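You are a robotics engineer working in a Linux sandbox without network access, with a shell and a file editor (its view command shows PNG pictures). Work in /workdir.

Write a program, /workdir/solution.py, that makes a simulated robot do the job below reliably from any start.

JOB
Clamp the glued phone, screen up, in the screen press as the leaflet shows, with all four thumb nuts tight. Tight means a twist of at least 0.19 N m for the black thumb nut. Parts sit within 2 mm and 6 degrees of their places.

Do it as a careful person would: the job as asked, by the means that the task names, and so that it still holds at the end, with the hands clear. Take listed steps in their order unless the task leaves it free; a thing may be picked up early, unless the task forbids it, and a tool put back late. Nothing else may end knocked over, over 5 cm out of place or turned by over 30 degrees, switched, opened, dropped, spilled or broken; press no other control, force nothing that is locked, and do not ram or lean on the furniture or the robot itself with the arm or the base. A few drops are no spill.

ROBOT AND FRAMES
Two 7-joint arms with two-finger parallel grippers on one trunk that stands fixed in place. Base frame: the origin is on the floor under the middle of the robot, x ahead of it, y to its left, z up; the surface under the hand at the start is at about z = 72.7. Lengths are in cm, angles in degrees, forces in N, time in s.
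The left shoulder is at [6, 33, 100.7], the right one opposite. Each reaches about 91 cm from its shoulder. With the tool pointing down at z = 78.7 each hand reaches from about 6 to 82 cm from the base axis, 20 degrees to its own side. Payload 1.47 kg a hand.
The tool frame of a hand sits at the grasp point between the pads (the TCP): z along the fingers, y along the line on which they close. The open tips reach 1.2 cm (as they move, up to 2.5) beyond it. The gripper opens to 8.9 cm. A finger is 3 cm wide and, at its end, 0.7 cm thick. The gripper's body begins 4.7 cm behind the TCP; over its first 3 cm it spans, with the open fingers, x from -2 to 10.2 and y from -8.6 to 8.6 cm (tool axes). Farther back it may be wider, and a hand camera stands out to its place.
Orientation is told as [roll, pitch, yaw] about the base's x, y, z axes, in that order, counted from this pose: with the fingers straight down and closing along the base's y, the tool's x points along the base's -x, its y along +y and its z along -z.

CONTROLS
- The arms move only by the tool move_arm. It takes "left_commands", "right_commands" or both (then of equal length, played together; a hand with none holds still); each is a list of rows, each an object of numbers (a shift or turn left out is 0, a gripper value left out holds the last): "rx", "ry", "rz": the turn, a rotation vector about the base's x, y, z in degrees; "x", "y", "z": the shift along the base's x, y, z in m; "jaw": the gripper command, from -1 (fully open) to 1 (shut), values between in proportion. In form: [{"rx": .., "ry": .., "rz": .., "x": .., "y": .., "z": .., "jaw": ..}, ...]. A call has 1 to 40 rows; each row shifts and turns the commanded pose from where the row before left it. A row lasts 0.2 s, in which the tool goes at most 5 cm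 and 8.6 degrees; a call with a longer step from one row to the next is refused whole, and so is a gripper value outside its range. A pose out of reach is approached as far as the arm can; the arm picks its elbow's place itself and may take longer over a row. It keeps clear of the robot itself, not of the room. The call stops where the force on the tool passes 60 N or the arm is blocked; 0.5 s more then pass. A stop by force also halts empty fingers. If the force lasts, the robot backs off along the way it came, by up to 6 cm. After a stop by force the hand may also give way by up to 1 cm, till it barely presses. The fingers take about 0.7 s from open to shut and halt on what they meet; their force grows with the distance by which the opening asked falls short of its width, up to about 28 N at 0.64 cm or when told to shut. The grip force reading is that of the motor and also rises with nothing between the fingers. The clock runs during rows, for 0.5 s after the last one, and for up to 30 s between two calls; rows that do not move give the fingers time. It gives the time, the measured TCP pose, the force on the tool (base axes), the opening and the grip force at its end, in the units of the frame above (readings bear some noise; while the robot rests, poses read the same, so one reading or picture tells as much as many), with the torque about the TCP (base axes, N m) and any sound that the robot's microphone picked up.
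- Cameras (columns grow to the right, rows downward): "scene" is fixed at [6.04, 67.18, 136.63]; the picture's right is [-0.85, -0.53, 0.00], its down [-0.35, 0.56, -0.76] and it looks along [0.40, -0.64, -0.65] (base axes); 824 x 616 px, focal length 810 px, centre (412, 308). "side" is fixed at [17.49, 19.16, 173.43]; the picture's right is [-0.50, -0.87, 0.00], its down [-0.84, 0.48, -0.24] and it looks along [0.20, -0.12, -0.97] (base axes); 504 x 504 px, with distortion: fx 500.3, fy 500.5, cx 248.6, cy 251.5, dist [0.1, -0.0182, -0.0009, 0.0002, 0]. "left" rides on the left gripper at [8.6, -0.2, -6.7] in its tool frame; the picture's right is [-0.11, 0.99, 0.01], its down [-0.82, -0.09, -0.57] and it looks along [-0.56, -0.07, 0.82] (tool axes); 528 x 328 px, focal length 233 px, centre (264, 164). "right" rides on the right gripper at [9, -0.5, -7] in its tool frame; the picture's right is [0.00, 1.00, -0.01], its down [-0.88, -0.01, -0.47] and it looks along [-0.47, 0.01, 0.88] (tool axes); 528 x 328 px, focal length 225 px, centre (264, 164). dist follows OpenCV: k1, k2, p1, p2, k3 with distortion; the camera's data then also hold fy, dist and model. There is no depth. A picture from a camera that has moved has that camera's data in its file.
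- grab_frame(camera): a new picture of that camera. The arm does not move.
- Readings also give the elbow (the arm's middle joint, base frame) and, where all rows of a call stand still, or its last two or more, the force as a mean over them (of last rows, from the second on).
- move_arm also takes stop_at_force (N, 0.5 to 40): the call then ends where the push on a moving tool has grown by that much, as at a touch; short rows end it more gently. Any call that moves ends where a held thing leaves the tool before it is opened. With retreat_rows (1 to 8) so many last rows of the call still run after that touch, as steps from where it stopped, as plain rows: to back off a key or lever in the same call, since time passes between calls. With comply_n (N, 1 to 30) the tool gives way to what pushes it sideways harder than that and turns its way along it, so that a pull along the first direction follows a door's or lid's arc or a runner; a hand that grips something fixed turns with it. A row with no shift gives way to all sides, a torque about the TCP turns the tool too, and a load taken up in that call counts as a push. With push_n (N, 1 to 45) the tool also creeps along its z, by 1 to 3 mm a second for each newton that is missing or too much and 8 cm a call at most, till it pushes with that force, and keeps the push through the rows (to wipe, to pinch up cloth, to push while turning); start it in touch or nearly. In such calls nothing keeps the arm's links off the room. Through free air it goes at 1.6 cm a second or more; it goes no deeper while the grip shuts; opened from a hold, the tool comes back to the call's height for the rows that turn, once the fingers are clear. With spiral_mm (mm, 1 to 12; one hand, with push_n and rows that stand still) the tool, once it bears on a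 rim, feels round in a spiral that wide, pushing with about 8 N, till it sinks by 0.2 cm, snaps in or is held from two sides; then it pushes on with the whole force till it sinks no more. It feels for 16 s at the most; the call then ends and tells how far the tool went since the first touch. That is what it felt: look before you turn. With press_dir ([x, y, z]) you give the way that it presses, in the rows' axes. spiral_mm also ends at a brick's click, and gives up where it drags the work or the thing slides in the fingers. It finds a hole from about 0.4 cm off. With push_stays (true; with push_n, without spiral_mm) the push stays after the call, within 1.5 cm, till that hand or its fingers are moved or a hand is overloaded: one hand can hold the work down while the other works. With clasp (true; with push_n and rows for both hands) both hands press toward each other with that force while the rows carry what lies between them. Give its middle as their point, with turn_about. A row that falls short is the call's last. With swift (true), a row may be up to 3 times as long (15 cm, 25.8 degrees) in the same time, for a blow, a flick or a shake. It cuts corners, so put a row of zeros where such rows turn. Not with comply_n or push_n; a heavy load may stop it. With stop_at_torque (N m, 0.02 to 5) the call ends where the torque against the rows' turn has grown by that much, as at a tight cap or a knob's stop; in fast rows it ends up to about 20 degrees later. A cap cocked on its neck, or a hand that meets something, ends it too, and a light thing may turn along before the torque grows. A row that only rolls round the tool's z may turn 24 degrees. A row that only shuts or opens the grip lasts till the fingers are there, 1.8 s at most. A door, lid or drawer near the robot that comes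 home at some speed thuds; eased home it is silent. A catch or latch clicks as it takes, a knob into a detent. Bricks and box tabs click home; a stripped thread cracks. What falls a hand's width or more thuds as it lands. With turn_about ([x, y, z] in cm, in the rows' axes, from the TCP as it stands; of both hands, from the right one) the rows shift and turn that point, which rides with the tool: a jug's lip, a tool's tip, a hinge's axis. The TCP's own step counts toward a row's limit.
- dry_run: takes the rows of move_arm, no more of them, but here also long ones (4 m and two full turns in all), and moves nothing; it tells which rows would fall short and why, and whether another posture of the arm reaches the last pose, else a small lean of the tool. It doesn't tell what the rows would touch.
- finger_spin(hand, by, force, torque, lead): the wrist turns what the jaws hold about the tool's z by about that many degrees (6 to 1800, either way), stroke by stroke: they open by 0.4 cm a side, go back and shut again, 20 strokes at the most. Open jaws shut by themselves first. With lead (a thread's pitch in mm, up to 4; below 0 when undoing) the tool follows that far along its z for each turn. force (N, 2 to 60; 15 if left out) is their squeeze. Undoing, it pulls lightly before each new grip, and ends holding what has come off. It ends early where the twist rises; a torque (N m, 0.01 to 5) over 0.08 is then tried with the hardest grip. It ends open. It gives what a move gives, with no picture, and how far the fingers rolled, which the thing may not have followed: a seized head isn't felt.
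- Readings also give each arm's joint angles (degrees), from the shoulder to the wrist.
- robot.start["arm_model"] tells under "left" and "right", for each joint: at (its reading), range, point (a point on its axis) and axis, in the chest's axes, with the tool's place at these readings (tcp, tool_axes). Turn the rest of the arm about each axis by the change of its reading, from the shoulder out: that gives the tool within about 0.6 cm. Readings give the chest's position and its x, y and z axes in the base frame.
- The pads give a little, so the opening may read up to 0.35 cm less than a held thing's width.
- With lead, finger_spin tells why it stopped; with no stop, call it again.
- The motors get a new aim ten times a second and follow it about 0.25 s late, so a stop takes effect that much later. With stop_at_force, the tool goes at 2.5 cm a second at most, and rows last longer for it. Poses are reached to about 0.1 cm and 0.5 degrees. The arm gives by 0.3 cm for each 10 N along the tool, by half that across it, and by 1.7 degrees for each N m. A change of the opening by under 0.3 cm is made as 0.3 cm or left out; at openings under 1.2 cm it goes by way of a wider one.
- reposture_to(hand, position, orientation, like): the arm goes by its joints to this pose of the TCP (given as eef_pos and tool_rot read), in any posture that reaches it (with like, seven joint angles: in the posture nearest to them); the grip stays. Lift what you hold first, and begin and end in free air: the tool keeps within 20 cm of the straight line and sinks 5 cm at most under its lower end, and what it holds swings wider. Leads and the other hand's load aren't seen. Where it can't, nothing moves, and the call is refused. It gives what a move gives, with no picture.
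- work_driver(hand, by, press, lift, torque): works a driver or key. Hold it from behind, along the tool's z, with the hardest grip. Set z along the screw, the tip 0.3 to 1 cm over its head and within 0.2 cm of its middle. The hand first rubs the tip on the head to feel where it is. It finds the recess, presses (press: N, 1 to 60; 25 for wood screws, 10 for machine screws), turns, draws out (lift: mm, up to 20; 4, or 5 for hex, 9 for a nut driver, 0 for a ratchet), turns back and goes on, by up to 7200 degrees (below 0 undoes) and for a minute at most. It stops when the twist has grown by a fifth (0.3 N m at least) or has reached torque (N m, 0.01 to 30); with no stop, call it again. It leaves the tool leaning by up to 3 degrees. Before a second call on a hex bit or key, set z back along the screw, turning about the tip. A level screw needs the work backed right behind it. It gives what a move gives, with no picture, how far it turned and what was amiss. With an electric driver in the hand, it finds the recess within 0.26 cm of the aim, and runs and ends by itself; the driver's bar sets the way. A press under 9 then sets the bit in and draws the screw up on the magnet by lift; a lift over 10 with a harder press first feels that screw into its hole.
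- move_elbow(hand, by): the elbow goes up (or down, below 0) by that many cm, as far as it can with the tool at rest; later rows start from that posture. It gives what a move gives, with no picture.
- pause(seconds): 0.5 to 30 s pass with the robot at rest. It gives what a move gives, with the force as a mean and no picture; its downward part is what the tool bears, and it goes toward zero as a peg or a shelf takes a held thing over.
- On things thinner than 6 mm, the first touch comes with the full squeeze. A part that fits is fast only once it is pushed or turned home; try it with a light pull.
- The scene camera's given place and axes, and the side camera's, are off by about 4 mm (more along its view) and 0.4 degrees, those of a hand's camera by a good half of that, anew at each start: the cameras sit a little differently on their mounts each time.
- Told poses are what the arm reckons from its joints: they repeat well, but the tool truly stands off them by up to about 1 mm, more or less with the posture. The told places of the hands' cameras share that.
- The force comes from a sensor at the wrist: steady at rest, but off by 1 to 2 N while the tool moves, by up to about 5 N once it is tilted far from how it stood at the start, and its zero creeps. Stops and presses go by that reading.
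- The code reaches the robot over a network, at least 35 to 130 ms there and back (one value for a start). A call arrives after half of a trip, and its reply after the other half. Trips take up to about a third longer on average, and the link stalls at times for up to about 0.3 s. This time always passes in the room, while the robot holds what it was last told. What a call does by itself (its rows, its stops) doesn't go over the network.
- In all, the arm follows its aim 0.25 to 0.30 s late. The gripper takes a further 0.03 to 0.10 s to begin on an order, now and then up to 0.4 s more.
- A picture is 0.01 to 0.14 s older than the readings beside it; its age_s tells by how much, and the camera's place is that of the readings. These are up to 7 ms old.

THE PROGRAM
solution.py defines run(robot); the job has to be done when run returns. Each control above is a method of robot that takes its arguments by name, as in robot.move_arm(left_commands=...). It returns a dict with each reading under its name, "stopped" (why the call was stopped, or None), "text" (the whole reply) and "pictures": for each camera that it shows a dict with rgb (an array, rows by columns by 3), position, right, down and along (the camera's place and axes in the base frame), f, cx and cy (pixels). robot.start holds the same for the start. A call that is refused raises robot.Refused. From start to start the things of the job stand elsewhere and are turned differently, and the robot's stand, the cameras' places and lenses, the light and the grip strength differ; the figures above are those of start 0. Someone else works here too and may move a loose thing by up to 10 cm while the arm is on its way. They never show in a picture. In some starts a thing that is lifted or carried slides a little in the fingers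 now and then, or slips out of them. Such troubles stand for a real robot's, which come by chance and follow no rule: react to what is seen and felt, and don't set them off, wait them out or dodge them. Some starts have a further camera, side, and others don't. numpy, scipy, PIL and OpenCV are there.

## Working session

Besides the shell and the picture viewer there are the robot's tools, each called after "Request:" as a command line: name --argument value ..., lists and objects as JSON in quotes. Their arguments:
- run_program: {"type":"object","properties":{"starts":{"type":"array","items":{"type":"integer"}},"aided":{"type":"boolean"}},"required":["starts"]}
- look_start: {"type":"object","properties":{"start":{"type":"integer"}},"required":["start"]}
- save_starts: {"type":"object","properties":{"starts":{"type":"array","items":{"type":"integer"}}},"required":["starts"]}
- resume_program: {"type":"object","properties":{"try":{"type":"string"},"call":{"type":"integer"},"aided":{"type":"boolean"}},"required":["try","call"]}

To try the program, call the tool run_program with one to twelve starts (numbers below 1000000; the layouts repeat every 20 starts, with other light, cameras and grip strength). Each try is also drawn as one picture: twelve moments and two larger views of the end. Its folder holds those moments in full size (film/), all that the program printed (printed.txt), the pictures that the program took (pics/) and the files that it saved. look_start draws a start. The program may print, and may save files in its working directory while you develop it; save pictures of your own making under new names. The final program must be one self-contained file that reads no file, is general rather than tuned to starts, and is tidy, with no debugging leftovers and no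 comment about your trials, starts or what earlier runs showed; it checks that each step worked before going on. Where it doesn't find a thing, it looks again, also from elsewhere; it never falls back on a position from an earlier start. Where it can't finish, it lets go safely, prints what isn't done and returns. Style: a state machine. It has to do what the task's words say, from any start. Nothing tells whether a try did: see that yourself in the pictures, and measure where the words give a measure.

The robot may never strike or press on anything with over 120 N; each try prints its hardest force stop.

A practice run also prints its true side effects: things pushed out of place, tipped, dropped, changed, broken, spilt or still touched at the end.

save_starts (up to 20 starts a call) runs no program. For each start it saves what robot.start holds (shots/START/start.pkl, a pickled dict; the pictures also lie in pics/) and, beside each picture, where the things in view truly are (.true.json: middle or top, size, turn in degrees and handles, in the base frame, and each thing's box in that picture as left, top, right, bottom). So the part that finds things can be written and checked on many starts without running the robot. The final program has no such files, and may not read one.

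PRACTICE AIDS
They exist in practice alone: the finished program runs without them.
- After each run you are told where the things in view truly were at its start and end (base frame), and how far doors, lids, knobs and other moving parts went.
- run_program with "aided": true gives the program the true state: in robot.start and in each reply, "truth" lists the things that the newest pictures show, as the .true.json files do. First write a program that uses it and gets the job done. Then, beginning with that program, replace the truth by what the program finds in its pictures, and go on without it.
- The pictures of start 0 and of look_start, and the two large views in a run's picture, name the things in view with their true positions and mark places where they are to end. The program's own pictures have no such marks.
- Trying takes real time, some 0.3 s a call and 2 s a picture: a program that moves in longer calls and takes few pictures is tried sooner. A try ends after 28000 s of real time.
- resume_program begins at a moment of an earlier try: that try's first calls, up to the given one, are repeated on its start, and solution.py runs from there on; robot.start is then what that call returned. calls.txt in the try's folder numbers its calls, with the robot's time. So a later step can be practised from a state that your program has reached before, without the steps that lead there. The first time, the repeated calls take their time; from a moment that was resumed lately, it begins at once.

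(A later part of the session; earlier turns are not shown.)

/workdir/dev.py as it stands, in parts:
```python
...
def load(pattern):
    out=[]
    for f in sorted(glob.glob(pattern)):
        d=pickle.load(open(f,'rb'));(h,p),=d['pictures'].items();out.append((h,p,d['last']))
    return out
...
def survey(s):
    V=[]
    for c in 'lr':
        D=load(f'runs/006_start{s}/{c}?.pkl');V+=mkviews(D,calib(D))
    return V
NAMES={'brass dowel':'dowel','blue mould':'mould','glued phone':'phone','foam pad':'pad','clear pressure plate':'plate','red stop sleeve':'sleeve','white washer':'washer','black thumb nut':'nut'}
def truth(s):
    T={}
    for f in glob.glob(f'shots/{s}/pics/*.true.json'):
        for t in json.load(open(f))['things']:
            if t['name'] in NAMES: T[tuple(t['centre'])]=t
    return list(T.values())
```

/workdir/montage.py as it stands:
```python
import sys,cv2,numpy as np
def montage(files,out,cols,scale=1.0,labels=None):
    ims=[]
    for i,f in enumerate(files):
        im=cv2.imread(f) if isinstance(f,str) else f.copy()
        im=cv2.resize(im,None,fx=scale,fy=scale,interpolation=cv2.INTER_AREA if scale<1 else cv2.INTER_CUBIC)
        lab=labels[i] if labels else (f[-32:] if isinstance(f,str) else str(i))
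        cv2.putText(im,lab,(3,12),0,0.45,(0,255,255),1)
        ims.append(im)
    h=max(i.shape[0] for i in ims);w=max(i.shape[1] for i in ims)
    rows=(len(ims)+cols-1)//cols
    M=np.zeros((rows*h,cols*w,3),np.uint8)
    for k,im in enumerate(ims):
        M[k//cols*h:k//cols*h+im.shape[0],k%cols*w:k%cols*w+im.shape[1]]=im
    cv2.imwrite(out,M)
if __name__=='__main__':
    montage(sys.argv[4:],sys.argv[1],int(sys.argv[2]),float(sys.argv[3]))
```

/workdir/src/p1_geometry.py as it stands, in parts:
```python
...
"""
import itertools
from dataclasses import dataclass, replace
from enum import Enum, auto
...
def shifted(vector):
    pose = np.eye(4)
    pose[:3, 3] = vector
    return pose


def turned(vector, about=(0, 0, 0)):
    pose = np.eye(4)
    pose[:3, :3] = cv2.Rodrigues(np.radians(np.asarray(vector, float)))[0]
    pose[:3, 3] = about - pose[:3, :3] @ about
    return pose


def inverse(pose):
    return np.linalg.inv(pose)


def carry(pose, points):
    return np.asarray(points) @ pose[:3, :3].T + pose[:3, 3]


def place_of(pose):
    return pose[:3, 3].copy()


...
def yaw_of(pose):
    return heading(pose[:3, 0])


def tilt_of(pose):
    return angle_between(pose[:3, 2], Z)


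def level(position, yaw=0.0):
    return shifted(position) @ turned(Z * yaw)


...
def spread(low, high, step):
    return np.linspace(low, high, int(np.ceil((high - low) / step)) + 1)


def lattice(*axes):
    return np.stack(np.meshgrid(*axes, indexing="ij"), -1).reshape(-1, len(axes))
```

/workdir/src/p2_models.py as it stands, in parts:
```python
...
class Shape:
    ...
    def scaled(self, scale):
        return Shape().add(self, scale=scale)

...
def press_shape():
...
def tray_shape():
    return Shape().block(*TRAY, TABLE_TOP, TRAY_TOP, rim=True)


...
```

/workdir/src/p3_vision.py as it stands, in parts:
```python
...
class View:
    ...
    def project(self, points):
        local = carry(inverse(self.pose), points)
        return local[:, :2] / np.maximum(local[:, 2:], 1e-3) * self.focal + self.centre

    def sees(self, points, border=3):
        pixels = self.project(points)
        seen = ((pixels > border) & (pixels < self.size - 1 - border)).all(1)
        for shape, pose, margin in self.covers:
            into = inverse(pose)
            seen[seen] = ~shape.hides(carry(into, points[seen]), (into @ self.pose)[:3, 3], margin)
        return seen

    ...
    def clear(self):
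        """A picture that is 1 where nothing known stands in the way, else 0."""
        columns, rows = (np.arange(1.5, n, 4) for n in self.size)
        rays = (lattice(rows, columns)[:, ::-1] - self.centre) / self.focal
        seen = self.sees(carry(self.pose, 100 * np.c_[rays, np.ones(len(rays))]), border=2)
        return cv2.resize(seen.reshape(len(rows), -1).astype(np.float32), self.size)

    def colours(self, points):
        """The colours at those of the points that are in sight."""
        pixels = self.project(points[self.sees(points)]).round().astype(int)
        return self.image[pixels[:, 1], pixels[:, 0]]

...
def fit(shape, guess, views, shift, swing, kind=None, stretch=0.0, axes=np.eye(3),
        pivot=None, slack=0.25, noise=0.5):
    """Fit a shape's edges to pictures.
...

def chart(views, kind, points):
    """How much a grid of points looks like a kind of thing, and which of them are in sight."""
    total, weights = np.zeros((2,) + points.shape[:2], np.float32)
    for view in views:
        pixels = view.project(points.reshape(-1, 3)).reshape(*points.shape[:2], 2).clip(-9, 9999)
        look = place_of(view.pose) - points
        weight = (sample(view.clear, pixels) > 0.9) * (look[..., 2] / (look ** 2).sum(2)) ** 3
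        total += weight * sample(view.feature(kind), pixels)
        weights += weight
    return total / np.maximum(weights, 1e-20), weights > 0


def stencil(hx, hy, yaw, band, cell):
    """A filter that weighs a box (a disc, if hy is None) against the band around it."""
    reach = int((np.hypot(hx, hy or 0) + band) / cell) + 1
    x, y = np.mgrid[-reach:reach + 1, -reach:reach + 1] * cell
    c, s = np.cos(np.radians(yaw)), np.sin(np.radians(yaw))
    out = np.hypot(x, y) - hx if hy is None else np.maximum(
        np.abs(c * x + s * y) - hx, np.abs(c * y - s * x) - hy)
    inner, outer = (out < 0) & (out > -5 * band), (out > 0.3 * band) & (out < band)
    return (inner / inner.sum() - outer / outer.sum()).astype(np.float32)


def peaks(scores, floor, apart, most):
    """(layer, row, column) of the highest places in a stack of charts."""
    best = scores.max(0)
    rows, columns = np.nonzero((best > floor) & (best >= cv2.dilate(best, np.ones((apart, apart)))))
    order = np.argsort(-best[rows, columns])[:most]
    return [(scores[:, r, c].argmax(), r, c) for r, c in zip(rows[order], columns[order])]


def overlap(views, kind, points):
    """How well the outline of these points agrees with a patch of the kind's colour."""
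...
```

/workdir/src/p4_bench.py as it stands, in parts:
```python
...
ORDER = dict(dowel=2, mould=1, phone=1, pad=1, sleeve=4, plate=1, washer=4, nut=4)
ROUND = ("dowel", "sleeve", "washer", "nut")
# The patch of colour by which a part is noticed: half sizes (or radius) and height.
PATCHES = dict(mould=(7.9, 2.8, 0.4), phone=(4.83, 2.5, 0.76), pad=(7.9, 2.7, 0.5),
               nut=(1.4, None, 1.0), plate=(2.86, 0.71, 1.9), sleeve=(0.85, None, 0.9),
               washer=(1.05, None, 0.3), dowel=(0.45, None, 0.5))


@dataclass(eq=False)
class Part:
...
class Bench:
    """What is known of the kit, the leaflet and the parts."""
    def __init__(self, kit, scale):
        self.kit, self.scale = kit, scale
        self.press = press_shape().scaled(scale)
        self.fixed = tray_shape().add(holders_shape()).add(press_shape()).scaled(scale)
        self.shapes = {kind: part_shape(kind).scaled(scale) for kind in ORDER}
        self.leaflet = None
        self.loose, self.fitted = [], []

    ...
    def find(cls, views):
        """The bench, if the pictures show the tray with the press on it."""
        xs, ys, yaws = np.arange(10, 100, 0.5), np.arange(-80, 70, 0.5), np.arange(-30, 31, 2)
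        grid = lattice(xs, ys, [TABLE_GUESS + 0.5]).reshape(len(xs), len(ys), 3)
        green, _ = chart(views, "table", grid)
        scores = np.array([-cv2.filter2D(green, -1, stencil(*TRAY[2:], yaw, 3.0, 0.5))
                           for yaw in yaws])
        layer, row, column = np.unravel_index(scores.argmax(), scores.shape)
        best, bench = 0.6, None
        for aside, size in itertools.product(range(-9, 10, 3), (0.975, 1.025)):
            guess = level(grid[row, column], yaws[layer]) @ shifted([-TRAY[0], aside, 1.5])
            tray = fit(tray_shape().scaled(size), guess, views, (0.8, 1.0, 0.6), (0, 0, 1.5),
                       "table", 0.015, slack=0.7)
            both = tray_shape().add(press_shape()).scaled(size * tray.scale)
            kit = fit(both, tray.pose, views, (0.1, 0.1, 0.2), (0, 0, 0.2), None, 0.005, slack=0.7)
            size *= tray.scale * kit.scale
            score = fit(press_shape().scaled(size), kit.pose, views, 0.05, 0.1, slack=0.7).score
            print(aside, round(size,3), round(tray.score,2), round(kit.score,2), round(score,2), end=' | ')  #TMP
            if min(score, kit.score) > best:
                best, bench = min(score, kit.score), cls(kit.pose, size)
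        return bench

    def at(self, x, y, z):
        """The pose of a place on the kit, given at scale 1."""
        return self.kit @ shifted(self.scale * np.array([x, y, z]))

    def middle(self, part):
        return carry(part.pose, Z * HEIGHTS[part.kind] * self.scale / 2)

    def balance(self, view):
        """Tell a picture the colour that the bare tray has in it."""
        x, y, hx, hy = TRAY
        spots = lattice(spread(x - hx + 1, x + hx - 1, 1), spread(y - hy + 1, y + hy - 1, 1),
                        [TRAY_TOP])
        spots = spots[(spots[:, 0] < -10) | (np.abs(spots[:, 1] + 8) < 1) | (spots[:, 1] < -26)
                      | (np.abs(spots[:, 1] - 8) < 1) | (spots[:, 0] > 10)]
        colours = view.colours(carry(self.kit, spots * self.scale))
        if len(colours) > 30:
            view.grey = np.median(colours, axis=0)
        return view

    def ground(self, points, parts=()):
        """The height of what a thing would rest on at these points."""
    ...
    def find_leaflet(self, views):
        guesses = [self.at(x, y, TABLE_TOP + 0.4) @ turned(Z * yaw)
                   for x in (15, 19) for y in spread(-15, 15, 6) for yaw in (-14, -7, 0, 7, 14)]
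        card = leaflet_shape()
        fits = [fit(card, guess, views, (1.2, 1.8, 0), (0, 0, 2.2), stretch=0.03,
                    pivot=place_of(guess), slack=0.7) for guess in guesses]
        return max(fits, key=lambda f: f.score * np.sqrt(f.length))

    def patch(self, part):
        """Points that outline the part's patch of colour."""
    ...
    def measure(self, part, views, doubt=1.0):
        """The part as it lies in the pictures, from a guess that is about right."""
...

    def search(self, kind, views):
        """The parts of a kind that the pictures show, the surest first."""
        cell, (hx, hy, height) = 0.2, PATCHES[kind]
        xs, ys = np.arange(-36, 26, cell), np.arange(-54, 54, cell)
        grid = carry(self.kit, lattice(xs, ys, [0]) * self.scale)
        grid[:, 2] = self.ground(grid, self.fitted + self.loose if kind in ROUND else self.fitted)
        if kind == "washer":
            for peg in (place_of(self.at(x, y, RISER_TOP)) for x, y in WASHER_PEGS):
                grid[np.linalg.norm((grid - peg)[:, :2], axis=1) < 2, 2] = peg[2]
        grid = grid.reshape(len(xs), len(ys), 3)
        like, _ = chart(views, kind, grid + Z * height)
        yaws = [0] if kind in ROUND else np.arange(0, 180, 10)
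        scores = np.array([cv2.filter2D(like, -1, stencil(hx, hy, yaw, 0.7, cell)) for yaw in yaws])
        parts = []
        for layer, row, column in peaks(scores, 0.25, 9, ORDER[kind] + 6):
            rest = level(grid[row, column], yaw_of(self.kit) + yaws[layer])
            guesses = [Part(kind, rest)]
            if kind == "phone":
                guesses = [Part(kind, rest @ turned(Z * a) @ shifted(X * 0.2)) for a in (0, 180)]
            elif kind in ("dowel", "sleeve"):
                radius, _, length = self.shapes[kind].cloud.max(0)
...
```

View /workdir/tmp/m.png

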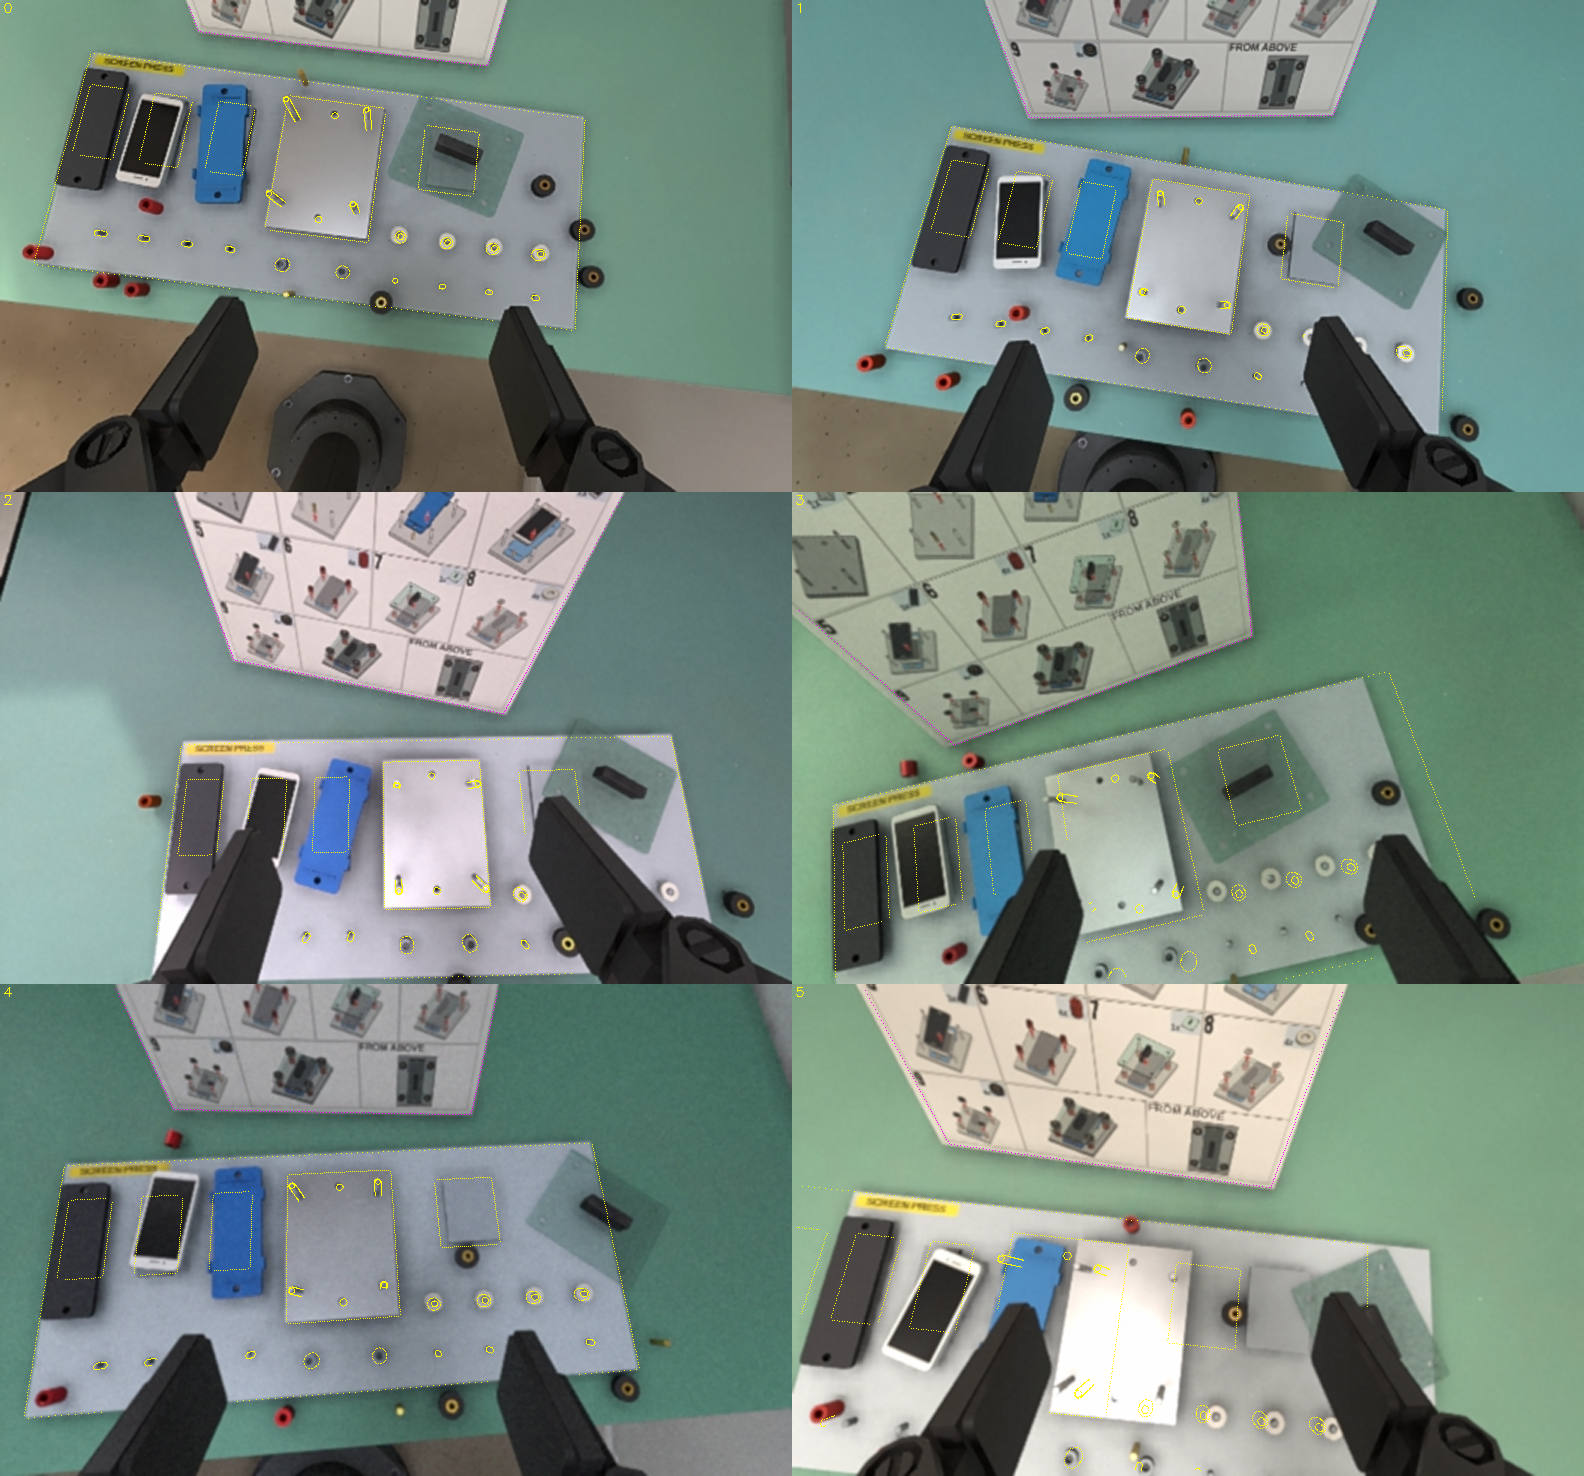

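```bash
cd /workdir; python - <<'EOF'
p='src/p3_vision.py';s=open(p).read()
a=s.index("def stencil(");b=s.index("def peaks(")
s=s[:a]+'''def stands_out(chart, box, yaw, band, cell):
    """For each cell, how much a box there (a disc, without hy) differs from the band round it."""
    mx, my, hx, hy = box
    reach = int((np.hypot(abs(mx) + hx, abs(my) + hy) + band) / cell) + 1
    rows, columns = np.mgrid[-reach:reach + 1, -reach:reach + 1] * cell
    c, s = np.cos(np.radians(yaw)), np.sin(np.radians(yaw))
    x, y = np.abs(c * rows + s * columns - mx), np.abs(c * columns - s * rows - my)
    out = np.maximum(x - hx, y - hy) if hy else np.hypot(x, y) - hx
    inner, outer = (out < 0) & (out > -2 * band), (out > 0.3 * band) & (out < band)
    return cv2.filter2D(chart, -1, inner / inner.sum() - outer / outer.sum())


'''+s[b:]
s=s.replace('''    """How much a grid of points looks like a kind of thing, and which of them are in sight."""''','''    """How much each of a grid of points looks like a kind of thing in the pictures."""''')
s=s.replace("return total / np.maximum(weights, 1e-20), weights > 0","return total / np.maximum(weights, 1e-20)").replace("def chart(views","def chart_of(views")
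open(p,'w').write(s)
p='src/p4_bench.py';s=open(p).read()
a=s.index("        xs, ys, yaws = np.arange(10, 100");b=s.index("    def at(self")
s=s[:a]+'''        cell = 0.5
        xs, ys = np.arange(10, 100, cell), np.arange(-80, 70, cell)
        grid = lattice(xs, ys, [TABLE_GUESS + 0.8]).reshape(len(xs), len(ys), 3)
        green, yellow = chart_of(views, "table", grid), chart_of(views, "dowel", grid)
        layers = list(itertools.product(range(-30, 31, 2), (0.97, 1.0, 1.03)))
        scores = np.array([0.5 * stands_out(yellow, LABEL, yaw, 1.5, cell / size)
                           - stands_out(green, TRAY, yaw, 2.0, cell / size)
                           for yaw, size in layers])
        for layer, row, column in peaks(scores, 0.1, 5, 6):
            yaw, size = layers[layer]
            guess = level(grid[row, column] - Z * TRAY_TOP, yaw)
            both = tray_shape().add(press_shape())
            kit = fit(both.scaled(size), guess, views, (0.7, 0.9, 0.7), (0, 0, 1.2),
                      stretch=0.015, slack=0.7)
            size *= kit.scale
            kit = fit(both.scaled(size), kit.pose, views, 0.3, (0, 0, 0.4), stretch=0.01, slack=0.7)
            size *= kit.scale
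            press = fit(press_shape().scaled(size), kit.pose, views, 0.05, 0.1, slack=0.7)
            print(place_of(guess), layers[layer], scores[layer, row, column], round(kit.score,2), round(press.score,2))  #TMP
            if min(press.score, kit.score) > 0.6:
                return cls(kit.pose, size)
        return None

'''+s[b:]
s=s.replace("like, _ = chart(","like = chart_of(").replace("cv2.filter2D(like, -1, stencil(hx, hy, yaw, 0.7, cell))","stands_out(like, (0, 0, hx, hy), yaw, 0.7, cell)").replace(", None, 1.0)",", 0, 1.0)").replace(", None, 0.9)",", 0, 0.9)").replace(", None, 0.3)",", 0, 0.3)").replace(", None, 0.5))",", 0, 0.5))")
open(p,'w').write(s)
EOF
cat > t4.py <<'EOF'
from dev import *
for s in (1,5,8,9,10,13):
    V=survey(s);t=time.time();B=Bench.find(V);print(s,place_of(B.kit),yaw_of(B.kit).round(1),B.scale.round(3),[t_['size'][1]/15.9 for t_ in truth(s) if 'mould' in t_['name']],round(time.time()-t,1), 'table',B.at(0,0,TABLE_TOP)[2,3].round(2),B.at(0,0,TRAY_TOP)[2,3].round(2),B.at(0,0,RISER_TOP)[2,3].round(2),sorted({t_['foot_top_z'][0] for t_ in truth(s)}))
    pickle.dump((B.kit,B.scale),open(f'tmp/kit{s}.pkl','wb'))
EOF
python t4.py
```

```text
[70.5 -5.5 74.7] (-4, 1.03) 1.2010983 0.79 0.83
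1 [69.62 -5.76 75.62] -4.7 1.033 [1.0188679245283019] 2.2 table 73.58 74.38 75.19 [73.8, 74.6, 75.4]
[ 60.5 -16.5  74.7] (-12, 0.97) 1.3854998 0.84 0.86
5 [ 60.45 -16.44  73.84] -13.1 0.984 [0.9748427672955975] 2.0 table 71.9 72.65 73.42 [72.1, 72.2, 72.9, 73.7]
[ 50.5 -19.   74.7] (-4, 1.0) 1.2172778 0.79 0.92
8 [ 50.17 -18.22  75.51] -4.6 0.969 [0.9685534591194969] 1.9 table 73.6 74.35 75.1 [73.5, 73.7, 74.3, 74.4, 75.2]
[52.5 -3.  74.7] (10, 0.97) 1.1760406 0.8 0.89
9 [52.52 -2.9  74.23] 10.2 0.959 [0.9622641509433962] 1.9 table 72.34 73.08 73.83 [71.8, 72.2, 72.9, 73.6, 73.7]
[63.  -9.5 74.7] (4, 0.97) 1.5145352 0.83 0.86
10 [62.58 -9.73 74.17] 3.5 0.992 [0.9874213836477986] 2.0 table 72.21 72.98 73.75 [72.1, 72.4, 73.2, 74.0]
[51.  -7.5 74.7] (-8, 1.03) 1.2549133 0.86 0.94
13 [50.88 -7.59 75.69] -7.7 1.029 [1.0125786163522013] 1.8 table 73.67 74.46 75.26 [73.1, 73.5, 74.2, 74.3, 75.0, 75.1]
```

```bash
cd /workdir; sed -i '/#TMP/d' src/p4_bench.py; cat >> dev.py <<'EOF'
def bench(s):
    V=survey(s);kit,sc=pickle.load(open(f'tmp/kit{s}.pkl','rb'))
    kit[2,3]={1:74.6,5:72.9,8:74.42,9:72.92,10:73.2,13:74.27}[s]+1.2*sc
    k=fit(tray_shape().add(press_shape()).scaled(sc),kit,V,(.2,.2,0),(0,0,.3),stretch=.01,slack=1.)
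    B=Bench(k.pose,sc*k.scale)
    for v in V: B.balance(v)
    return B,V
EOF
cat > t5.py <<'EOF'
from dev import *
for s in map(int,sys.argv[1:]):
    B,V=bench(s);T=truth(s);print('==',s,B.scale.round(3),[t_['size'][1]/15.9 for t_ in T if 'mould' in t_['name']])
    V=V[1:4]+V[5:]
    for kind in PATCHES:
        t=time.time();P=B.search(kind,V);out=[]
        for p in P[:ORDER[kind]+2]:
            m=B.middle(p);d=min((np.array(t_['centre'])-m for t_ in T if NAMES[t_['name']]==kind),key=np.linalg.norm,default=np.ones(3)*9)
            out.append(f"{p.peak:.1f}/{p.detail[0]:.2f}/{p.detail[1]:.2f} t{tilt_of(p.pose):.0f} "+(f"ok{np.hypot(*d[:2]):.1f}" if np.hypot(*d[:2])<1 else f"({m[0]:.0f},{m[1]:.0f})"))
        print(kind,f'{time.time()-t:.0f}s',' | '.join(out));B.loose+=P[:ORDER[kind]]
EOF
python t5.py 1 5 8 9 10 13
```

```text
== 1 1.023 [1.0188679245283019]
mould 1s 1.0/0.81/0.84 t1 ok0.2 | 0.3/0.33/0.34 t1 (77,14) | 0.3/0.31/0.35 t2 (67,13)
phone 1s 1.2/0.91/0.89 t0 ok0.3 | 0.6/0.65/0.67 t0 (70,18) | 0.5/0.53/0.77 t1 (76,25)
pad 1s 0.7/0.97/0.80 t0 ok0.3 | 0.6/0.67/0.52 t1 (75,17) | 0.5/0.67/0.49 t2 (73,17)
nut 1s 0.6/0.94/0.80 t1 (63,-39) | 0.8/0.95/0.78 t1 (68,-35) | 0.9/0.87/0.78 t2 ok0.4 | 0.6/0.54/0.55 t1 (91,-22) | 0.7/0.25/0.66 t4 (68,16) | 0.7/0.25/0.65 t1 (75,16)
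plate 1s 1.1/0.46/0.61 t3 (40,1) | 0.8/0.36/0.60 t1 (70,19) | 0.7/0.34/0.54 t5 (75,15)
sleeve 1s 1.1/0.92/0.72 t0 ok0.3 | 1.0/0.92/0.69 t0 ok0.2 | 1.0/0.84/0.70 t0 ok0.2 | 1.0/0.76/0.64 t0 ok0.2
washer 0s 1.0/0.94/0.73 t0 ok0.3 | 1.1/0.90/0.75 t1 ok0.3 | 1.0/0.90/0.72 t1 ok0.2 | 1.1/0.86/0.68 t0 ok0.2 | 1.0/0.53/0.72 t0 (96,-7) | 1.1/0.65/0.53 t1 (67,16)
dowel 1s 0.5/0.96/0.61 t90 (83,18) | 0.5/0.94/0.59 t90 (83,23) | 0.5/0.93/0.60 t90 (83,24) | 0.5/0.88/0.62 t90 (83,19)
== 5 0.976 [0.9748427672955975]
mould 1s 1.1/0.86/0.84 t2 ok0.2 | 0.3/0.41/0.33 t1 (62,1) | 0.3/0.35/0.33 t3 (69,-11)
phone 1s 1.2/0.94/0.91 t0 ok0.3 | 0.7/0.35/0.68 t1 (35,-7) | 0.9/0.43/0.54 t1 (36,-4)
pad 1s 0.8/0.99/0.93 t0 ok0.2 | 0.9/0.60/0.88 t1 (37,-9) | 0.6/0.59/0.52 t2 (63,4)
nut 1s 1.0/1.00/0.81 t1 ok0.6 | 0.8/1.00/0.80 t2 (52,-52) | 0.7/0.95/0.71 t0 ok0.2 | 0.9/0.30/0.68 t2 (38,-2) | 1.0/0.50/0.38 t3 (90,-3) | 0.7/0.28/0.61 t3 (69,3)
plate 1s 1.4/0.49/0.64 t0 (39,-3) | 0.9/0.37/0.56 t4 (70,3) | 0.9/0.26/0.46 t2 (39,-46)
sleeve 1s 1.0/1.00/0.71 t0 ok0.2 | 1.0/1.00/0.66 t0 ok0.2 | 0.9/0.99/0.66 t0 ok0.2 | 1.1/0.97/0.61 t0 ok0.2
washer 0s 1.1/0.87/0.68 t0 ok0.2 | 1.2/0.86/0.69 t0 ok0.2 | 1.2/0.80/0.68 t0 ok0.2 | 1.2/0.79/0.66 t0 ok0.1 | 1.1/0.60/0.63 t0 (78,12) | 1.1/0.69/0.53 t0 (61,3)
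dowel 1s 0.7/0.93/0.62 t90 ok0.3 | 0.7/0.92/0.62 t90 ok0.3 | 0.7/0.83/0.49 t90 (37,-49) | 0.8/0.75/0.54 t90 (76,3)
== 8 0.966 [0.9685534591194969]
mould 1s 1.0/0.85/0.84 t0 ok0.1 | 0.3/0.41/0.34 t1 (58,-3) | 0.3/0.42/0.30 t1 (49,0)
phone 1s 1.0/0.91/0.84 t0 ok0.0 | 0.5/0.62/0.84 t2 (57,11) | 0.5/0.56/0.78 t2 (51,11)
pad 1s 0.8/0.99/0.91 t0 ok0.0 | 0.4/0.65/0.90 t0 (31,-19) | 0.4/0.76/0.70 t0 (57,10)
nut 1s 1.2/1.00/0.85 t1 (38,-53) | 0.6/0.92/0.71 t4 ok0.2 | 0.8/0.90/0.70 t6 (33,-19) | 0.7/0.56/0.65 t6 (55,-41) | 0.4/0.56/0.56 t8 (68,-23) | 0.5/0.43/0.65 t2 (53,-44)
plate 1s 0.8/0.94/0.86 t3 ok0.2 | 0.8/0.57/0.52 t5 (58,1) | 0.7/0.32/0.87 t4 (38,-52)
sleeve 0s 0.8/1.00/0.67 t0 ok0.0 | 0.9/0.97/0.65 t0 ok0.1 | 0.9/0.99/0.63 t0 ok0.1 | 0.8/0.99/0.62 t0 ok0.1
washer 0s 1.0/0.86/0.65 t0 ok0.1 | 1.0/0.86/0.64 t0 ok0.0 | 1.0/0.80/0.62 t0 ok0.1 | 1.0/0.82/0.59 t0 ok0.1 | 1.2/0.74/0.59 t0 (63,2) | 1.4/0.64/0.57 t0 (64,12)
dowel 1s 0.9/0.89/0.69 t90 ok0.2 | 0.8/0.88/0.68 t90 ok0.2 | 0.5/0.90/0.56 t90 (63,4) | 0.7/0.79/0.52 t90 (36,15)
== 9 0.961 [0.9622641509433962]
mould 1s 1.2/0.84/0.86 t3 ok0.3 | 0.3/0.38/0.34 t2 (55,16) | 0.3/0.34/0.34 t1 (57,6)
phone 1s 1.2/0.94/0.85 t0 ok0.2 | 0.7/0.70/0.65 t0 (53,19) | 0.5/0.50/0.80 t2 (45,25)
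pad 1s 0.8/0.99/0.90 t1 ok0.2 | 0.5/0.70/0.45 t2 (51,19) | 0.6/0.66/0.48 t2 (49,18)
nut 1s 0.8/1.00/0.78 t3 (43,-41) | 0.9/0.99/0.76 t2 ok0.3 | 0.8/0.99/0.75 t2 ok0.3 | 0.9/0.56/0.58 t3 (41,-35) | 0.5/0.37/0.56 t3 (58,-20) | 0.6/0.30/0.61 t11 (48,19)
plate 1s 0.7/0.97/0.87 t0 ok0.3 | 0.7/0.52/0.69 t6 (53,17) | 0.7/0.45/0.70 t8 (51,17)
sleeve 0s 1.1/0.94/0.67 t0 ok0.3 | 1.1/0.96/0.64 t0 ok0.2 | 1.2/0.97/0.62 t90 ok0.2
washer 1s 0.9/0.88/0.71 t1 ok0.2 | 1.0/0.88/0.69 t0 ok0.2 | 0.9/0.88/0.68 t0 ok0.2 | 0.9/0.83/0.69 t0 ok0.3 | 1.2/0.71/0.61 t0 (60,20) | 1.1/0.61/0.61 t0 (58,30)
dowel 1s 0.7/0.69/0.63 t90 (39,-36) | 0.7/0.75/0.57 t90 (58,29) | 0.7/0.77/0.53 t90 (59,20) | 0.5/0.82/0.48 t0 (58,26)
== 10 0.983 [0.9874213836477986]
mould 1s 1.2/0.82/0.84 t1 ok0.0 | 0.3/0.38/0.33 t2 (69,8) | 0.3/0.32/0.33 t0 (69,-2)
phone 1s 1.3/0.90/0.89 t1 ok0.1 | 1.0/0.45/0.36 t0 (37,7) | 0.9/0.17/0.71 t0 (30,7)
pad 1s 0.9/0.98/0.94 t1 ok0.1 | 0.7/0.56/0.87 t0 (37,-4) | 0.9/0.56/0.85 t0 (37,9)
nut 1s 0.7/0.50/0.68 t9 (67,-41) | 0.7/0.58/0.54 t5 (47,-41) | 1.0/0.26/0.69 t1 (39,3) | 0.7/0.29/0.62 t1 (69,9) | 0.7/0.29/0.61 t10 (62,12) | 0.7/0.28/0.61 t1 (62,10)
plate 1s 0.9/0.55/0.48 t6 (39,5) | 0.9/0.33/0.56 t3 (69,10) | 0.8/0.52/0.29 t2 (39,9)
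sleeve 1s 1.3/0.99/0.67 t0 ok0.0 | 1.1/0.96/0.67 t0 ok0.0 | 1.3/0.91/0.64 t90 ok0.0 | 1.2/0.70/0.63 t0 ok0.2
washer 1s 0.9/0.93/0.70 t0 ok0.0 | 0.9/0.90/0.70 t0 ok0.1 | 1.1/0.64/0.51 t0 (60,10) | 1.3/0.54/0.59 t0 (72,23) | 1.1/0.49/0.62 t0 (77,12) | 1.1/0.65/0.46 t0 (60,11)
dowel 1s 0.6/0.93/0.63 t0 ok0.1 | 0.7/0.76/0.59 t90 (72,13) | 0.6/0.81/0.51 t90 ok1.0 | 0.7/0.71/0.56 t90 (71,22)
== 13 1.038 [1.0125786163522013]
mould 1s 0.9/0.83/0.84 t1 ok0.3 | 0.3/0.33/0.31 t1 (59,8) | 0.3/0.31/0.30 t1 (48,9)
phone 1s 1.1/0.97/0.89 t1 ok0.4 | 0.6/0.57/0.76 t2 (53,23) | 0.6/0.58/0.71 t1 (60,23)
pad 1s 0.9/0.99/0.80 t1 ok0.6 | 0.4/0.74/0.61 t1 (60,23) | 0.4/0.68/0.53 t1 (53,14)
nut 1s 0.7/0.98/0.73 t1 (35,-2) | 0.7/0.96/0.71 t1 (52,-20) | 0.8/0.51/0.72 t9 (51,-36) | 0.8/0.43/0.73 t5 (48,-37) | 0.9/0.43/0.47 t4 (34,-27) | 0.7/0.32/0.60 t5 (57,13)
plate 1s 0.9/0.97/0.87 t3 ok0.3 | 1.2/0.35/0.68 t0 (30,6) | 0.7/0.39/0.55 t3 (58,12)
sleeve 0s 1.2/0.99/0.70 t0 ok0.1 | 1.1/0.98/0.68 t0 ok0.1 | 0.9/1.00/0.66 t0 (63,-9) | 1.2/0.95/0.64 t0 ok1.0
washer 0s 0.9/0.88/0.69 t0 ok0.6 | 1.0/0.91/0.66 t0 ok0.3 | 1.0/0.88/0.64 t0 ok0.4 | 1.0/0.79/0.59 t0 ok0.8 | 1.2/0.71/0.60 t0 (34,8) | 1.1/0.65/0.60 t0 (66,14)
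dowel 1s 0.7/0.98/0.67 t90 (36,-44) | 0.7/0.83/0.75 t0 (33,-2) | 0.6/0.94/0.59 t90 (66,16) | 0.6/0.85/0.58 t90 (66,18)
```

```bash
cd /workdir; cat > t6.py <<'EOF'
from dev import *
ims=[]
for s in (1,5,8,9,10,13):
    B,V=bench(s);T=truth(s)
    def st(pts):
        C=np.vstack([np.log((v.colours(pts)+8)/(v.grey+8)) for v in V]);F=np.c_[C[:,0],C[:,0]-C[:,1],C[:,1]-C[:,2]];F=F[F[:,2]>.25]
        return np.percentile(F,[15,50,85],axis=0).T.ravel() if len(F) else None
    print(s,'label',st(carry(B.kit,B.scale*lattice(spread(10.5,11.7,.2),spread(21.5,32.5,.3),[-1.2]))))
    for t in T:
        if 'dowel' in t['name']:
            print('  dowel',t['tilt'],st(t['centre']+lattice([-.1,0,.1],[-.1,0,.1],[0])))
            for v in V[1::2]:
                if v.sees(np.array([t['centre']]),14)[0]:
                    u=v.project(np.array([t['centre']]))[0].round().astype(int);ims.append(v.image[u[1]-14:u[1]+14,u[0]-14:u[0]+14,::-1].astype(np.uint8))
montage(ims,'tmp/m.png',10,4)
EOF
python t6.py
```

```text
1 label [-0.09  0.09  0.21  0.09  0.12  0.14  0.47  0.9   1.25]
  dowel 0 [-0.41 -0.21  0.1   0.02  0.1   0.21  0.36  0.48  0.64]
  dowel 0 [-0.27 -0.25 -0.19  0.15  0.17  0.22  0.3   0.37  0.53]
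5 label [-0.12  0.13  0.22  0.07  0.1   0.12  0.56  0.87  1.14]
  dowel 90 [-0.35 -0.27 -0.15  0.13  0.16  0.18  0.5   0.57  0.63]
  dowel 0 [-0.4  -0.36 -0.12  0.08  0.12  0.14  0.29  0.33  0.47]
8 label [-0.03  0.19  0.31  0.13  0.16  0.2   0.44  0.69  0.87]
  dowel 0 [-0.15 -0.09 -0.07  0.17  0.23  0.25  0.41  0.55  0.58]
  dowel 90 [-0.28 -0.27 -0.22  0.2   0.21  0.26  0.53  0.56  0.67]
9 label [0.02 0.18 0.27 0.13 0.16 0.21 0.45 0.77 1.04]
  dowel 0 [-0.52 -0.47  0.09 -0.09  0.04  0.16  0.36  0.45  0.57]
  dowel 0 None
10 label [-0.06  0.12  0.21  0.11  0.13  0.17  0.47  0.86  1.02]
  dowel 0 [-0.8  -0.66  0.05 -0.09  0.01  0.1   0.5   0.56  0.64]
  dowel 0 [-0.83 -0.8  -0.74 -0.11 -0.09 -0.05  0.57  0.61  0.72]
13 label [-0.05  0.2   0.29  0.08  0.11  0.13  0.57  0.85  1.09]
  dowel 0 [-0.3  -0.24  0.01  0.07  0.1   0.15  0.3   0.38  0.56]
  dowel 0 None
```

View /workdir/tmp/m.png

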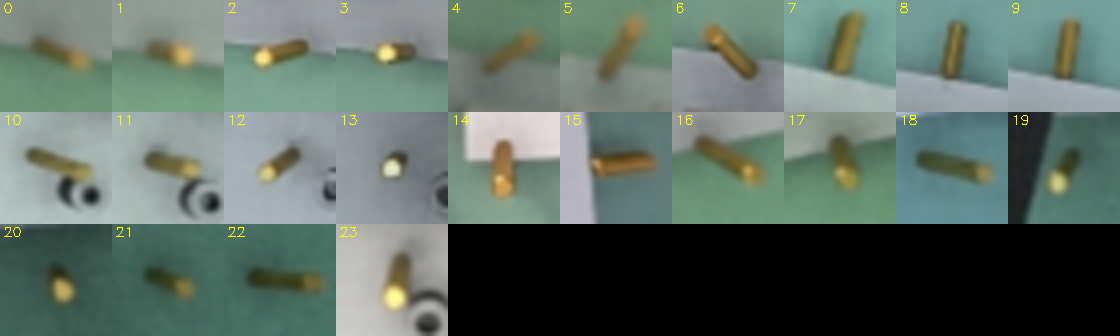

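```bash
cd /workdir; python - <<'EOF'
p='src/p3_vision.py';s=open(p).read()
s=s.replace('''    def colours(self, points):''','''    def without(self, outlines):
        """The same view, blind within the outline of each set of points."""
        view = copy.copy(self)
        view.clear = self.clear.copy()
        for points in outlines:
            ahead = points[carry(inverse(self.pose), points)[:, 2] > 2]
            if len(ahead):
                hull = cv2.convexHull(self.project(ahead).round().astype(np.int32))
                cv2.fillConvexPoly(view.clear, hull, 0)
                cv2.polylines(view.clear, [hull], True, 0, 4)
        return view

    def colours(self, points):''')
open(p,'w').write(s)
p='src/p1_geometry.py';s=open(p).read()
s=s.replace("import itertools\n","import copy\nimport itertools\n")
open(p,'w').write(s)
p='src/p4_bench.py';s=open(p).read()
a=s.index("# The patch of colour by which");b=s.index("@dataclass(eq=False)")
s=s[:a]+'''# The patch of colour by which a part is noticed: half sizes (or radius, 0), and its heights.
PATCHES = dict(mould=(7.9, 2.8, [0.4]), phone=(4.83, 2.5, [0.76]), pad=(7.9, 2.7, [0.5]),
               nut=(0.6, 0, [1.45, 2.0]), plate=(2.86, 0.71, [1.9, 2.6]),
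               sleeve=(0.85, 0, [0.9]), washer=(1.05, 0, [0.3]), dowel=(0.45, 0, [0.4, 1.8]))
LOOKALIKES = dict(pad=["phone"], plate=["phone", "pad", "nut"], nut=["phone", "pad"],
                  washer=["phone"], dowel=["nut", "sleeve"])


'''+s[b:]
a=s.index("    def search(self")
s=s[:a]+'''    def blind(self, kind, views):
        """The views without the known things that look like this kind."""
        x, y, hx, hy = LABEL
        outlines = [self.leaflet] + [self.cloud(p) for p in self.loose
                                     if p.kind in LOOKALIKES.get(kind, ())]
        if kind in ("dowel", "washer"):
            corners = lattice([x - hx, x + hx], [y - hy, y + hy], [TRAY_TOP])
            outlines.append(carry(self.kit, corners * self.scale))
        return [view.without(outlines) for view in views]

    def area(self):
        """A grid of points on the table all round the kit."""
        xs, ys = np.arange(-36, 28, CELL), np.arange(-56, 56, CELL)
        return carry(self.at(0, 0, TABLE_TOP), lattice(xs, ys, [0])).reshape(len(xs), len(ys), 3)

    def find_table(self, views):
        """Note over which points of the area the table lies."""
        green = (chart_of(views, "table", self.area()) > 0.5).astype(np.uint8)
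        green = cv2.morphologyEx(green, cv2.MORPH_OPEN, np.ones((9, 9)))
        hull = cv2.convexHull(cv2.findNonZero(green))
        self.table = cv2.fillConvexPoly(green, hull, 1)

    def search(self, kind, views):
        """The parts of a kind that the pictures show, the surest first."""
        hx, hy, heights = PATCHES[kind]
        views, grid = self.blind(kind, views), self.area()
        points = grid.reshape(-1, 3)
        points[:, 2] = self.ground(points, self.fitted + self.loose * (kind in ROUND))
        if kind == "washer":
            for peg in (place_of(self.at(x, y, RISER_TOP)) for x, y in WASHER_PEGS):
                points[np.linalg.norm((points - peg)[:, :2], axis=1) < 2, 2] = peg[2]
        sign = -1 if kind == "nut" else 1  # a nut is noticed by its bright middle
        charts = [sign * chart_of(views, kind, grid + Z * height) for height in heights]
        layers = list(itertools.product(charts, [0] if kind in ROUND else range(0, 180, 10)))
        scores = np.array([stands_out(chart, (0, 0, hx, hy), yaw, 0.7, CELL / self.scale)
                           for chart, yaw in layers]) * cv2.dilate(self.table, np.ones((15, 15)))
        parts = []
        for layer, row, column in peaks(scores, 0.25, 9, ORDER[kind] + 8):
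            rest = level(grid[row, column], yaw_of(self.kit) + layers[layer][1])
            guesses = [Part(kind, rest)]
            if kind == "phone":
                guesses = [Part(kind, rest @ turned(Z * a) @ shifted(X * 0.2)) for a in (0, 180)]
            elif kind in ("dowel", "sleeve"):
                radius, _, length = self.shapes[kind].cloud.max(0)
                lying = shifted(Z * radius) @ turned(Y * 90) @ shifted(-Z * length / 2)
                guesses.append(max((Part(kind, rest @ turned(Z * a) @ shifted(X * b) @ lying)
                                    for a in range(0, 180, 20) for b in (-0.6, 0, 0.6)),
                                   key=lambda p: overlap(views, kind, self.patch(p))))
            parts.append(max((self.measure(g, views) for g in guesses), key=lambda p: p.quality))
            parts[-1].peak = scores[layer, row, column]  #DBG
        found = []
        for part in sorted(parts, key=lambda p: -p.quality):
            if all(np.linalg.norm(self.middle(part) - self.middle(p)) > 1.5 for p in found):
                found.append(part)
        return found


'''
s=s.replace('''    def balance(self''','''    def cloud(self, part):
        return carry(part.pose, self.shapes[part.kind].cloud)

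    def balance(self''')
s=s.replace('''        return max(fits, key=lambda f: f.score * np.sqrt(f.length))''','''        best = max(fits, key=lambda f: f.score * np.sqrt(f.length))
        self.leaflet = carry(best.pose, card.cloud * best.scale)
        return best.score > 0.6''')
s=s.replace("        self.leaflet = None\n","        self.leaflet = self.table = None\n").replace('ROUND = ("dowel", "sleeve", "washer", "nut")\n','ROUND = ("dowel", "sleeve", "washer", "nut")\nCELL = 0.2  # of the charts in which parts are sought\n')
open(p,'w').write(s)
EOF
sed -i 's/^    V=V\[1:4\]+V\[5:\]/    B.find_leaflet(V[::4]);B.find_table(V)/' t5.py; python t5.py 1 5 8 9 10 13 | grep -v "^mould\|^phone" | cut -c1-200
```

```text
== 1 1.023 [1.0188679245283019]
pad 1s 0.7/0.97/0.82 t0 ok0.3 | 0.3/0.38/0.48 t3 (78,20) | 0.3/0.38/0.35 t4 (63,-39)
nut 1s 0.4/0.96/0.80 t1 (63,-40) | 0.6/0.92/0.79 t1 ok0.3 | 0.7/0.95/0.76 t2 (68,-35) | 1.0/0.94/0.70 t3 ok0.2 | 0.3/0.54/0.47 t4 (53,17) | 0.3/0.56/0.26 t3 (64,-39)
plate 1s 0.5/0.96/0.88 t0 ok0.1 | 0.4/0.29/0.62 t6 (53,17) | 0.3/0.30/0.47 t5 (53,15)
sleeve 1s 1.1/0.92/0.72 t0 ok0.3 | 1.1/0.94/0.70 t0 ok0.2 | 1.0/0.84/0.70 t0 ok0.2 | 1.0/0.79/0.63 t0 ok0.2
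washer 1s 1.1/0.91/0.75 t1 ok0.3 | 1.0/0.93/0.72 t1 ok0.3 | 1.1/0.90/0.72 t1 ok0.2 | 1.1/0.86/0.69 t0 ok0.2 | 1.3/0.59/0.53 t0 (52,17) | 0.7/0.60/0.45 t0 (63,16)
dowel 1s 0.5/0.97/0.77 t0 ok0.3 | 0.6/0.92/0.75 t0 ok0.2
== 5 0.976 [0.9748427672955975]
pad 1s 0.8/0.99/0.92 t0 ok0.2 | 0.4/0.40/0.54 t1 (38,-4) | 0.3/0.41/0.48 t3 (72,6)
nut 1s 0.6/1.00/0.81 t1 ok0.7 | 0.5/1.00/0.80 t2 (52,-52) | 0.7/0.94/0.71 t1 ok0.2 | 0.8/0.99/0.68 t2 (45,-2) | 0.5/0.52/0.32 t2 (37,-45) | 0.5/0.56/0.24 t8 (40,-46)
plate 1s 0.7/0.99/0.86 t3 ok0.2 | 0.5/0.55/0.58 t1 (40,-4) | 0.7/0.64/0.48 t4 (39,-7)
sleeve 1s 1.0/1.00/0.70 t0 ok0.2 | 1.0/0.99/0.65 t0 ok0.2 | 0.9/0.99/0.65 t0 ok0.3 | 1.1/0.98/0.62 t0 ok0.2
washer 1s 1.1/0.86/0.70 t0 ok0.2 | 1.2/0.87/0.69 t1 ok0.2 | 1.2/0.81/0.67 t0 ok0.2 | 1.1/0.81/0.66 t0 ok0.1 | 0.7/0.51/0.66 t0 (64,-50) | 1.0/0.66/0.42 t0 (50,21)
dowel 1s 0.5/0.94/0.67 t0 ok0.3 | 0.8/0.93/0.61 t90 ok0.3 | 0.3/0.54/0.49 t90 (34,-32)
== 8 0.966 [0.9685534591194969]
pad 1s 0.8/0.99/0.91 t0 ok0.0 | 0.4/0.74/0.89 t0 (31,-19) | 0.3/0.81/0.67 t0 (31,-25)
nut 1s 0.6/1.00/0.86 t1 (38,-54) | 0.7/0.97/0.75 t6 (33,-19) | 0.8/0.95/0.74 t5 ok0.1 | 0.4/0.51/0.27 t3 (37,-51) | 0.3/0.42/0.18 t2 (56,-40) | 0.3/0.38/0.14 t2 (35,-20)
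plate 1s 0.8/0.95/0.85 t3 ok0.1 | 0.4/0.44/0.63 t6 (56,-12) | 0.3/0.39/0.67 t3 (34,-22)
sleeve 1s 0.8/1.00/0.68 t0 ok0.1 | 1.0/0.99/0.65 t0 ok0.1 | 1.0/0.97/0.65 t0 ok0.1 | 0.8/0.98/0.61 t0 ok0.1
washer 1s 1.0/0.87/0.65 t0 ok0.1 | 1.0/0.84/0.63 t0 ok0.0 | 1.0/0.83/0.62 t0 ok0.1 | 1.0/0.80/0.62 t0 ok0.1 | 0.8/0.70/0.52 t0 (64,13) | 0.7/0.45/0.56 t0 (60,-36)
dowel 1s 1.0/0.90/0.69 t90 ok0.2 | 0.9/0.80/0.56 t90 (36,15) | 1.0/0.38/0.36 t0 (35,-49)
== 9 0.961 [0.9622641509433962]
pad 1s 0.7/0.98/0.90 t1 ok0.2 | 0.3/0.68/0.59 t1 (52,27) | 0.3/0.37/0.57 t3 (55,22)
nut 1s 0.6/1.00/0.80 t2 (43,-41) | 0.8/0.99/0.76 t3 ok0.3 | 0.7/0.98/0.75 t3 ok0.3 | 0.7/0.99/0.74 t2 (40,-36) | 0.4/0.58/0.37 t3 (38,-35) | 0.4/0.59/0.36 t18 (62,22)
plate 1s 0.7/0.97/0.86 t0 ok0.3 | 0.6/0.51/0.59 t3 (53,23) | 0.4/0.55/0.49 t6 (54,16)
sleeve 1s 1.2/0.97/0.65 t0 ok0.2 | 1.2/0.93/0.66 t0 ok0.3 | 1.3/0.96/0.61 t90 ok0.2
washer 1s 0.9/0.88/0.72 t1 ok0.2 | 1.0/0.88/0.71 t0 ok0.3 | 0.9/0.88/0.69 t0 ok0.2 | 0.9/0.81/0.69 t0 ok0.3 | 0.7/0.70/0.58 t0 (58,30) | 0.9/0.72/0.43 t0 (62,22)
dowel 1s 0.8/0.92/0.73 t0 ok0.3 | 0.3/0.80/0.42 t0 (59,23) | 0.3/0.80/0.38 t0 (58,27) | 0.3/0.69/0.39 t0 (59,24)
== 10 0.983 [0.9874213836477986]
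pad 1s 1.0/0.98/0.93 t1 ok0.1 | 0.4/0.60/0.85 t1 (38,-9) | 0.4/0.59/0.73 t0 (38,-12)
nut 1s 0.7/0.99/0.68 t2 (45,-32) | 0.9/0.98/0.67 t2 ok0.0 | 0.9/0.99/0.64 t1 ok0.1 | 0.7/0.92/0.68 t2 (46,-42) | 0.5/0.52/0.26 t13 (76,12) | 0.5/0.25/0.18 t0 (40,5)
plate 1s 0.6/0.97/0.85 t0 ok0.1 | 0.6/0.56/0.55 t7 (40,-9) | 0.7/0.51/0.42 t4 (39,5)
sleeve 1s 1.3/0.99/0.67 t0 ok0.0 | 1.1/0.95/0.67 t0 ok0.0 | 1.2/0.91/0.68 t0 ok0.1 | 1.2/0.91/0.63 t90 ok0.0
washer 1s 0.9/0.92/0.70 t0 ok0.0 | 0.8/0.89/0.70 t0 ok0.1 | 0.8/0.88/0.67 t0 ok0.0 | 0.8/0.85/0.68 t0 ok0.0 | 0.8/0.64/0.53 t0 (72,23) | 1.1/0.55/0.61 t0 (76,12)
dowel 1s 0.9/0.96/0.66 t0 ok0.1 | 0.9/0.93/0.62 t0 ok0.1 | 0.3/0.51/0.11 t0 (73,20) | 0.3/0.35/0.07 t0 (73,24)
== 13 1.038 [1.0125786163522013]
pad 1s 0.9/0.99/0.83 t1 ok0.6 | 0.3/0.66/0.70 t6 (50,-38) | 0.3/0.46/0.59 t2 (50,19)
nut 1s 0.5/0.98/0.73 t2 (35,-2) | 0.8/0.96/0.71 t1 (52,-20) | 0.6/0.89/0.71 t3 (33,-27) | 0.7/0.65/0.59 t2 (29,4) | 0.8/0.41/0.62 t3 (30,8) | 0.8/0.44/0.55 t2 (30,7)
plate 1s 0.9/0.97/0.87 t3 ok0.2 | 0.5/0.42/0.67 t8 (51,0) | 0.5/0.46/0.55 t8 (57,-1)
sleeve 1s 1.2/0.99/0.70 t0 ok0.1 | 1.1/0.95/0.69 t0 ok0.1 | 0.9/0.98/0.66 t0 (63,-9) | 1.2/0.97/0.66 t0 ok1.0
washer 1s 1.0/0.92/0.68 t0 ok0.3 | 1.0/0.87/0.68 t0 ok0.6 | 1.0/0.87/0.66 t0 ok0.4 | 1.0/0.79/0.60 t0 ok0.8 | 1.3/0.72/0.51 t0 (34,8) | 0.6/0.49/0.59 t0 (68,-25)
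dowel 1s 0.7/0.98/0.67 t90 (36,-44) | 0.5/0.96/0.65 t0 ok0.2 | 0.5/0.89/0.47 t0 (37,-41) | 0.3/0.65/0.54 t90 (31,14)
```

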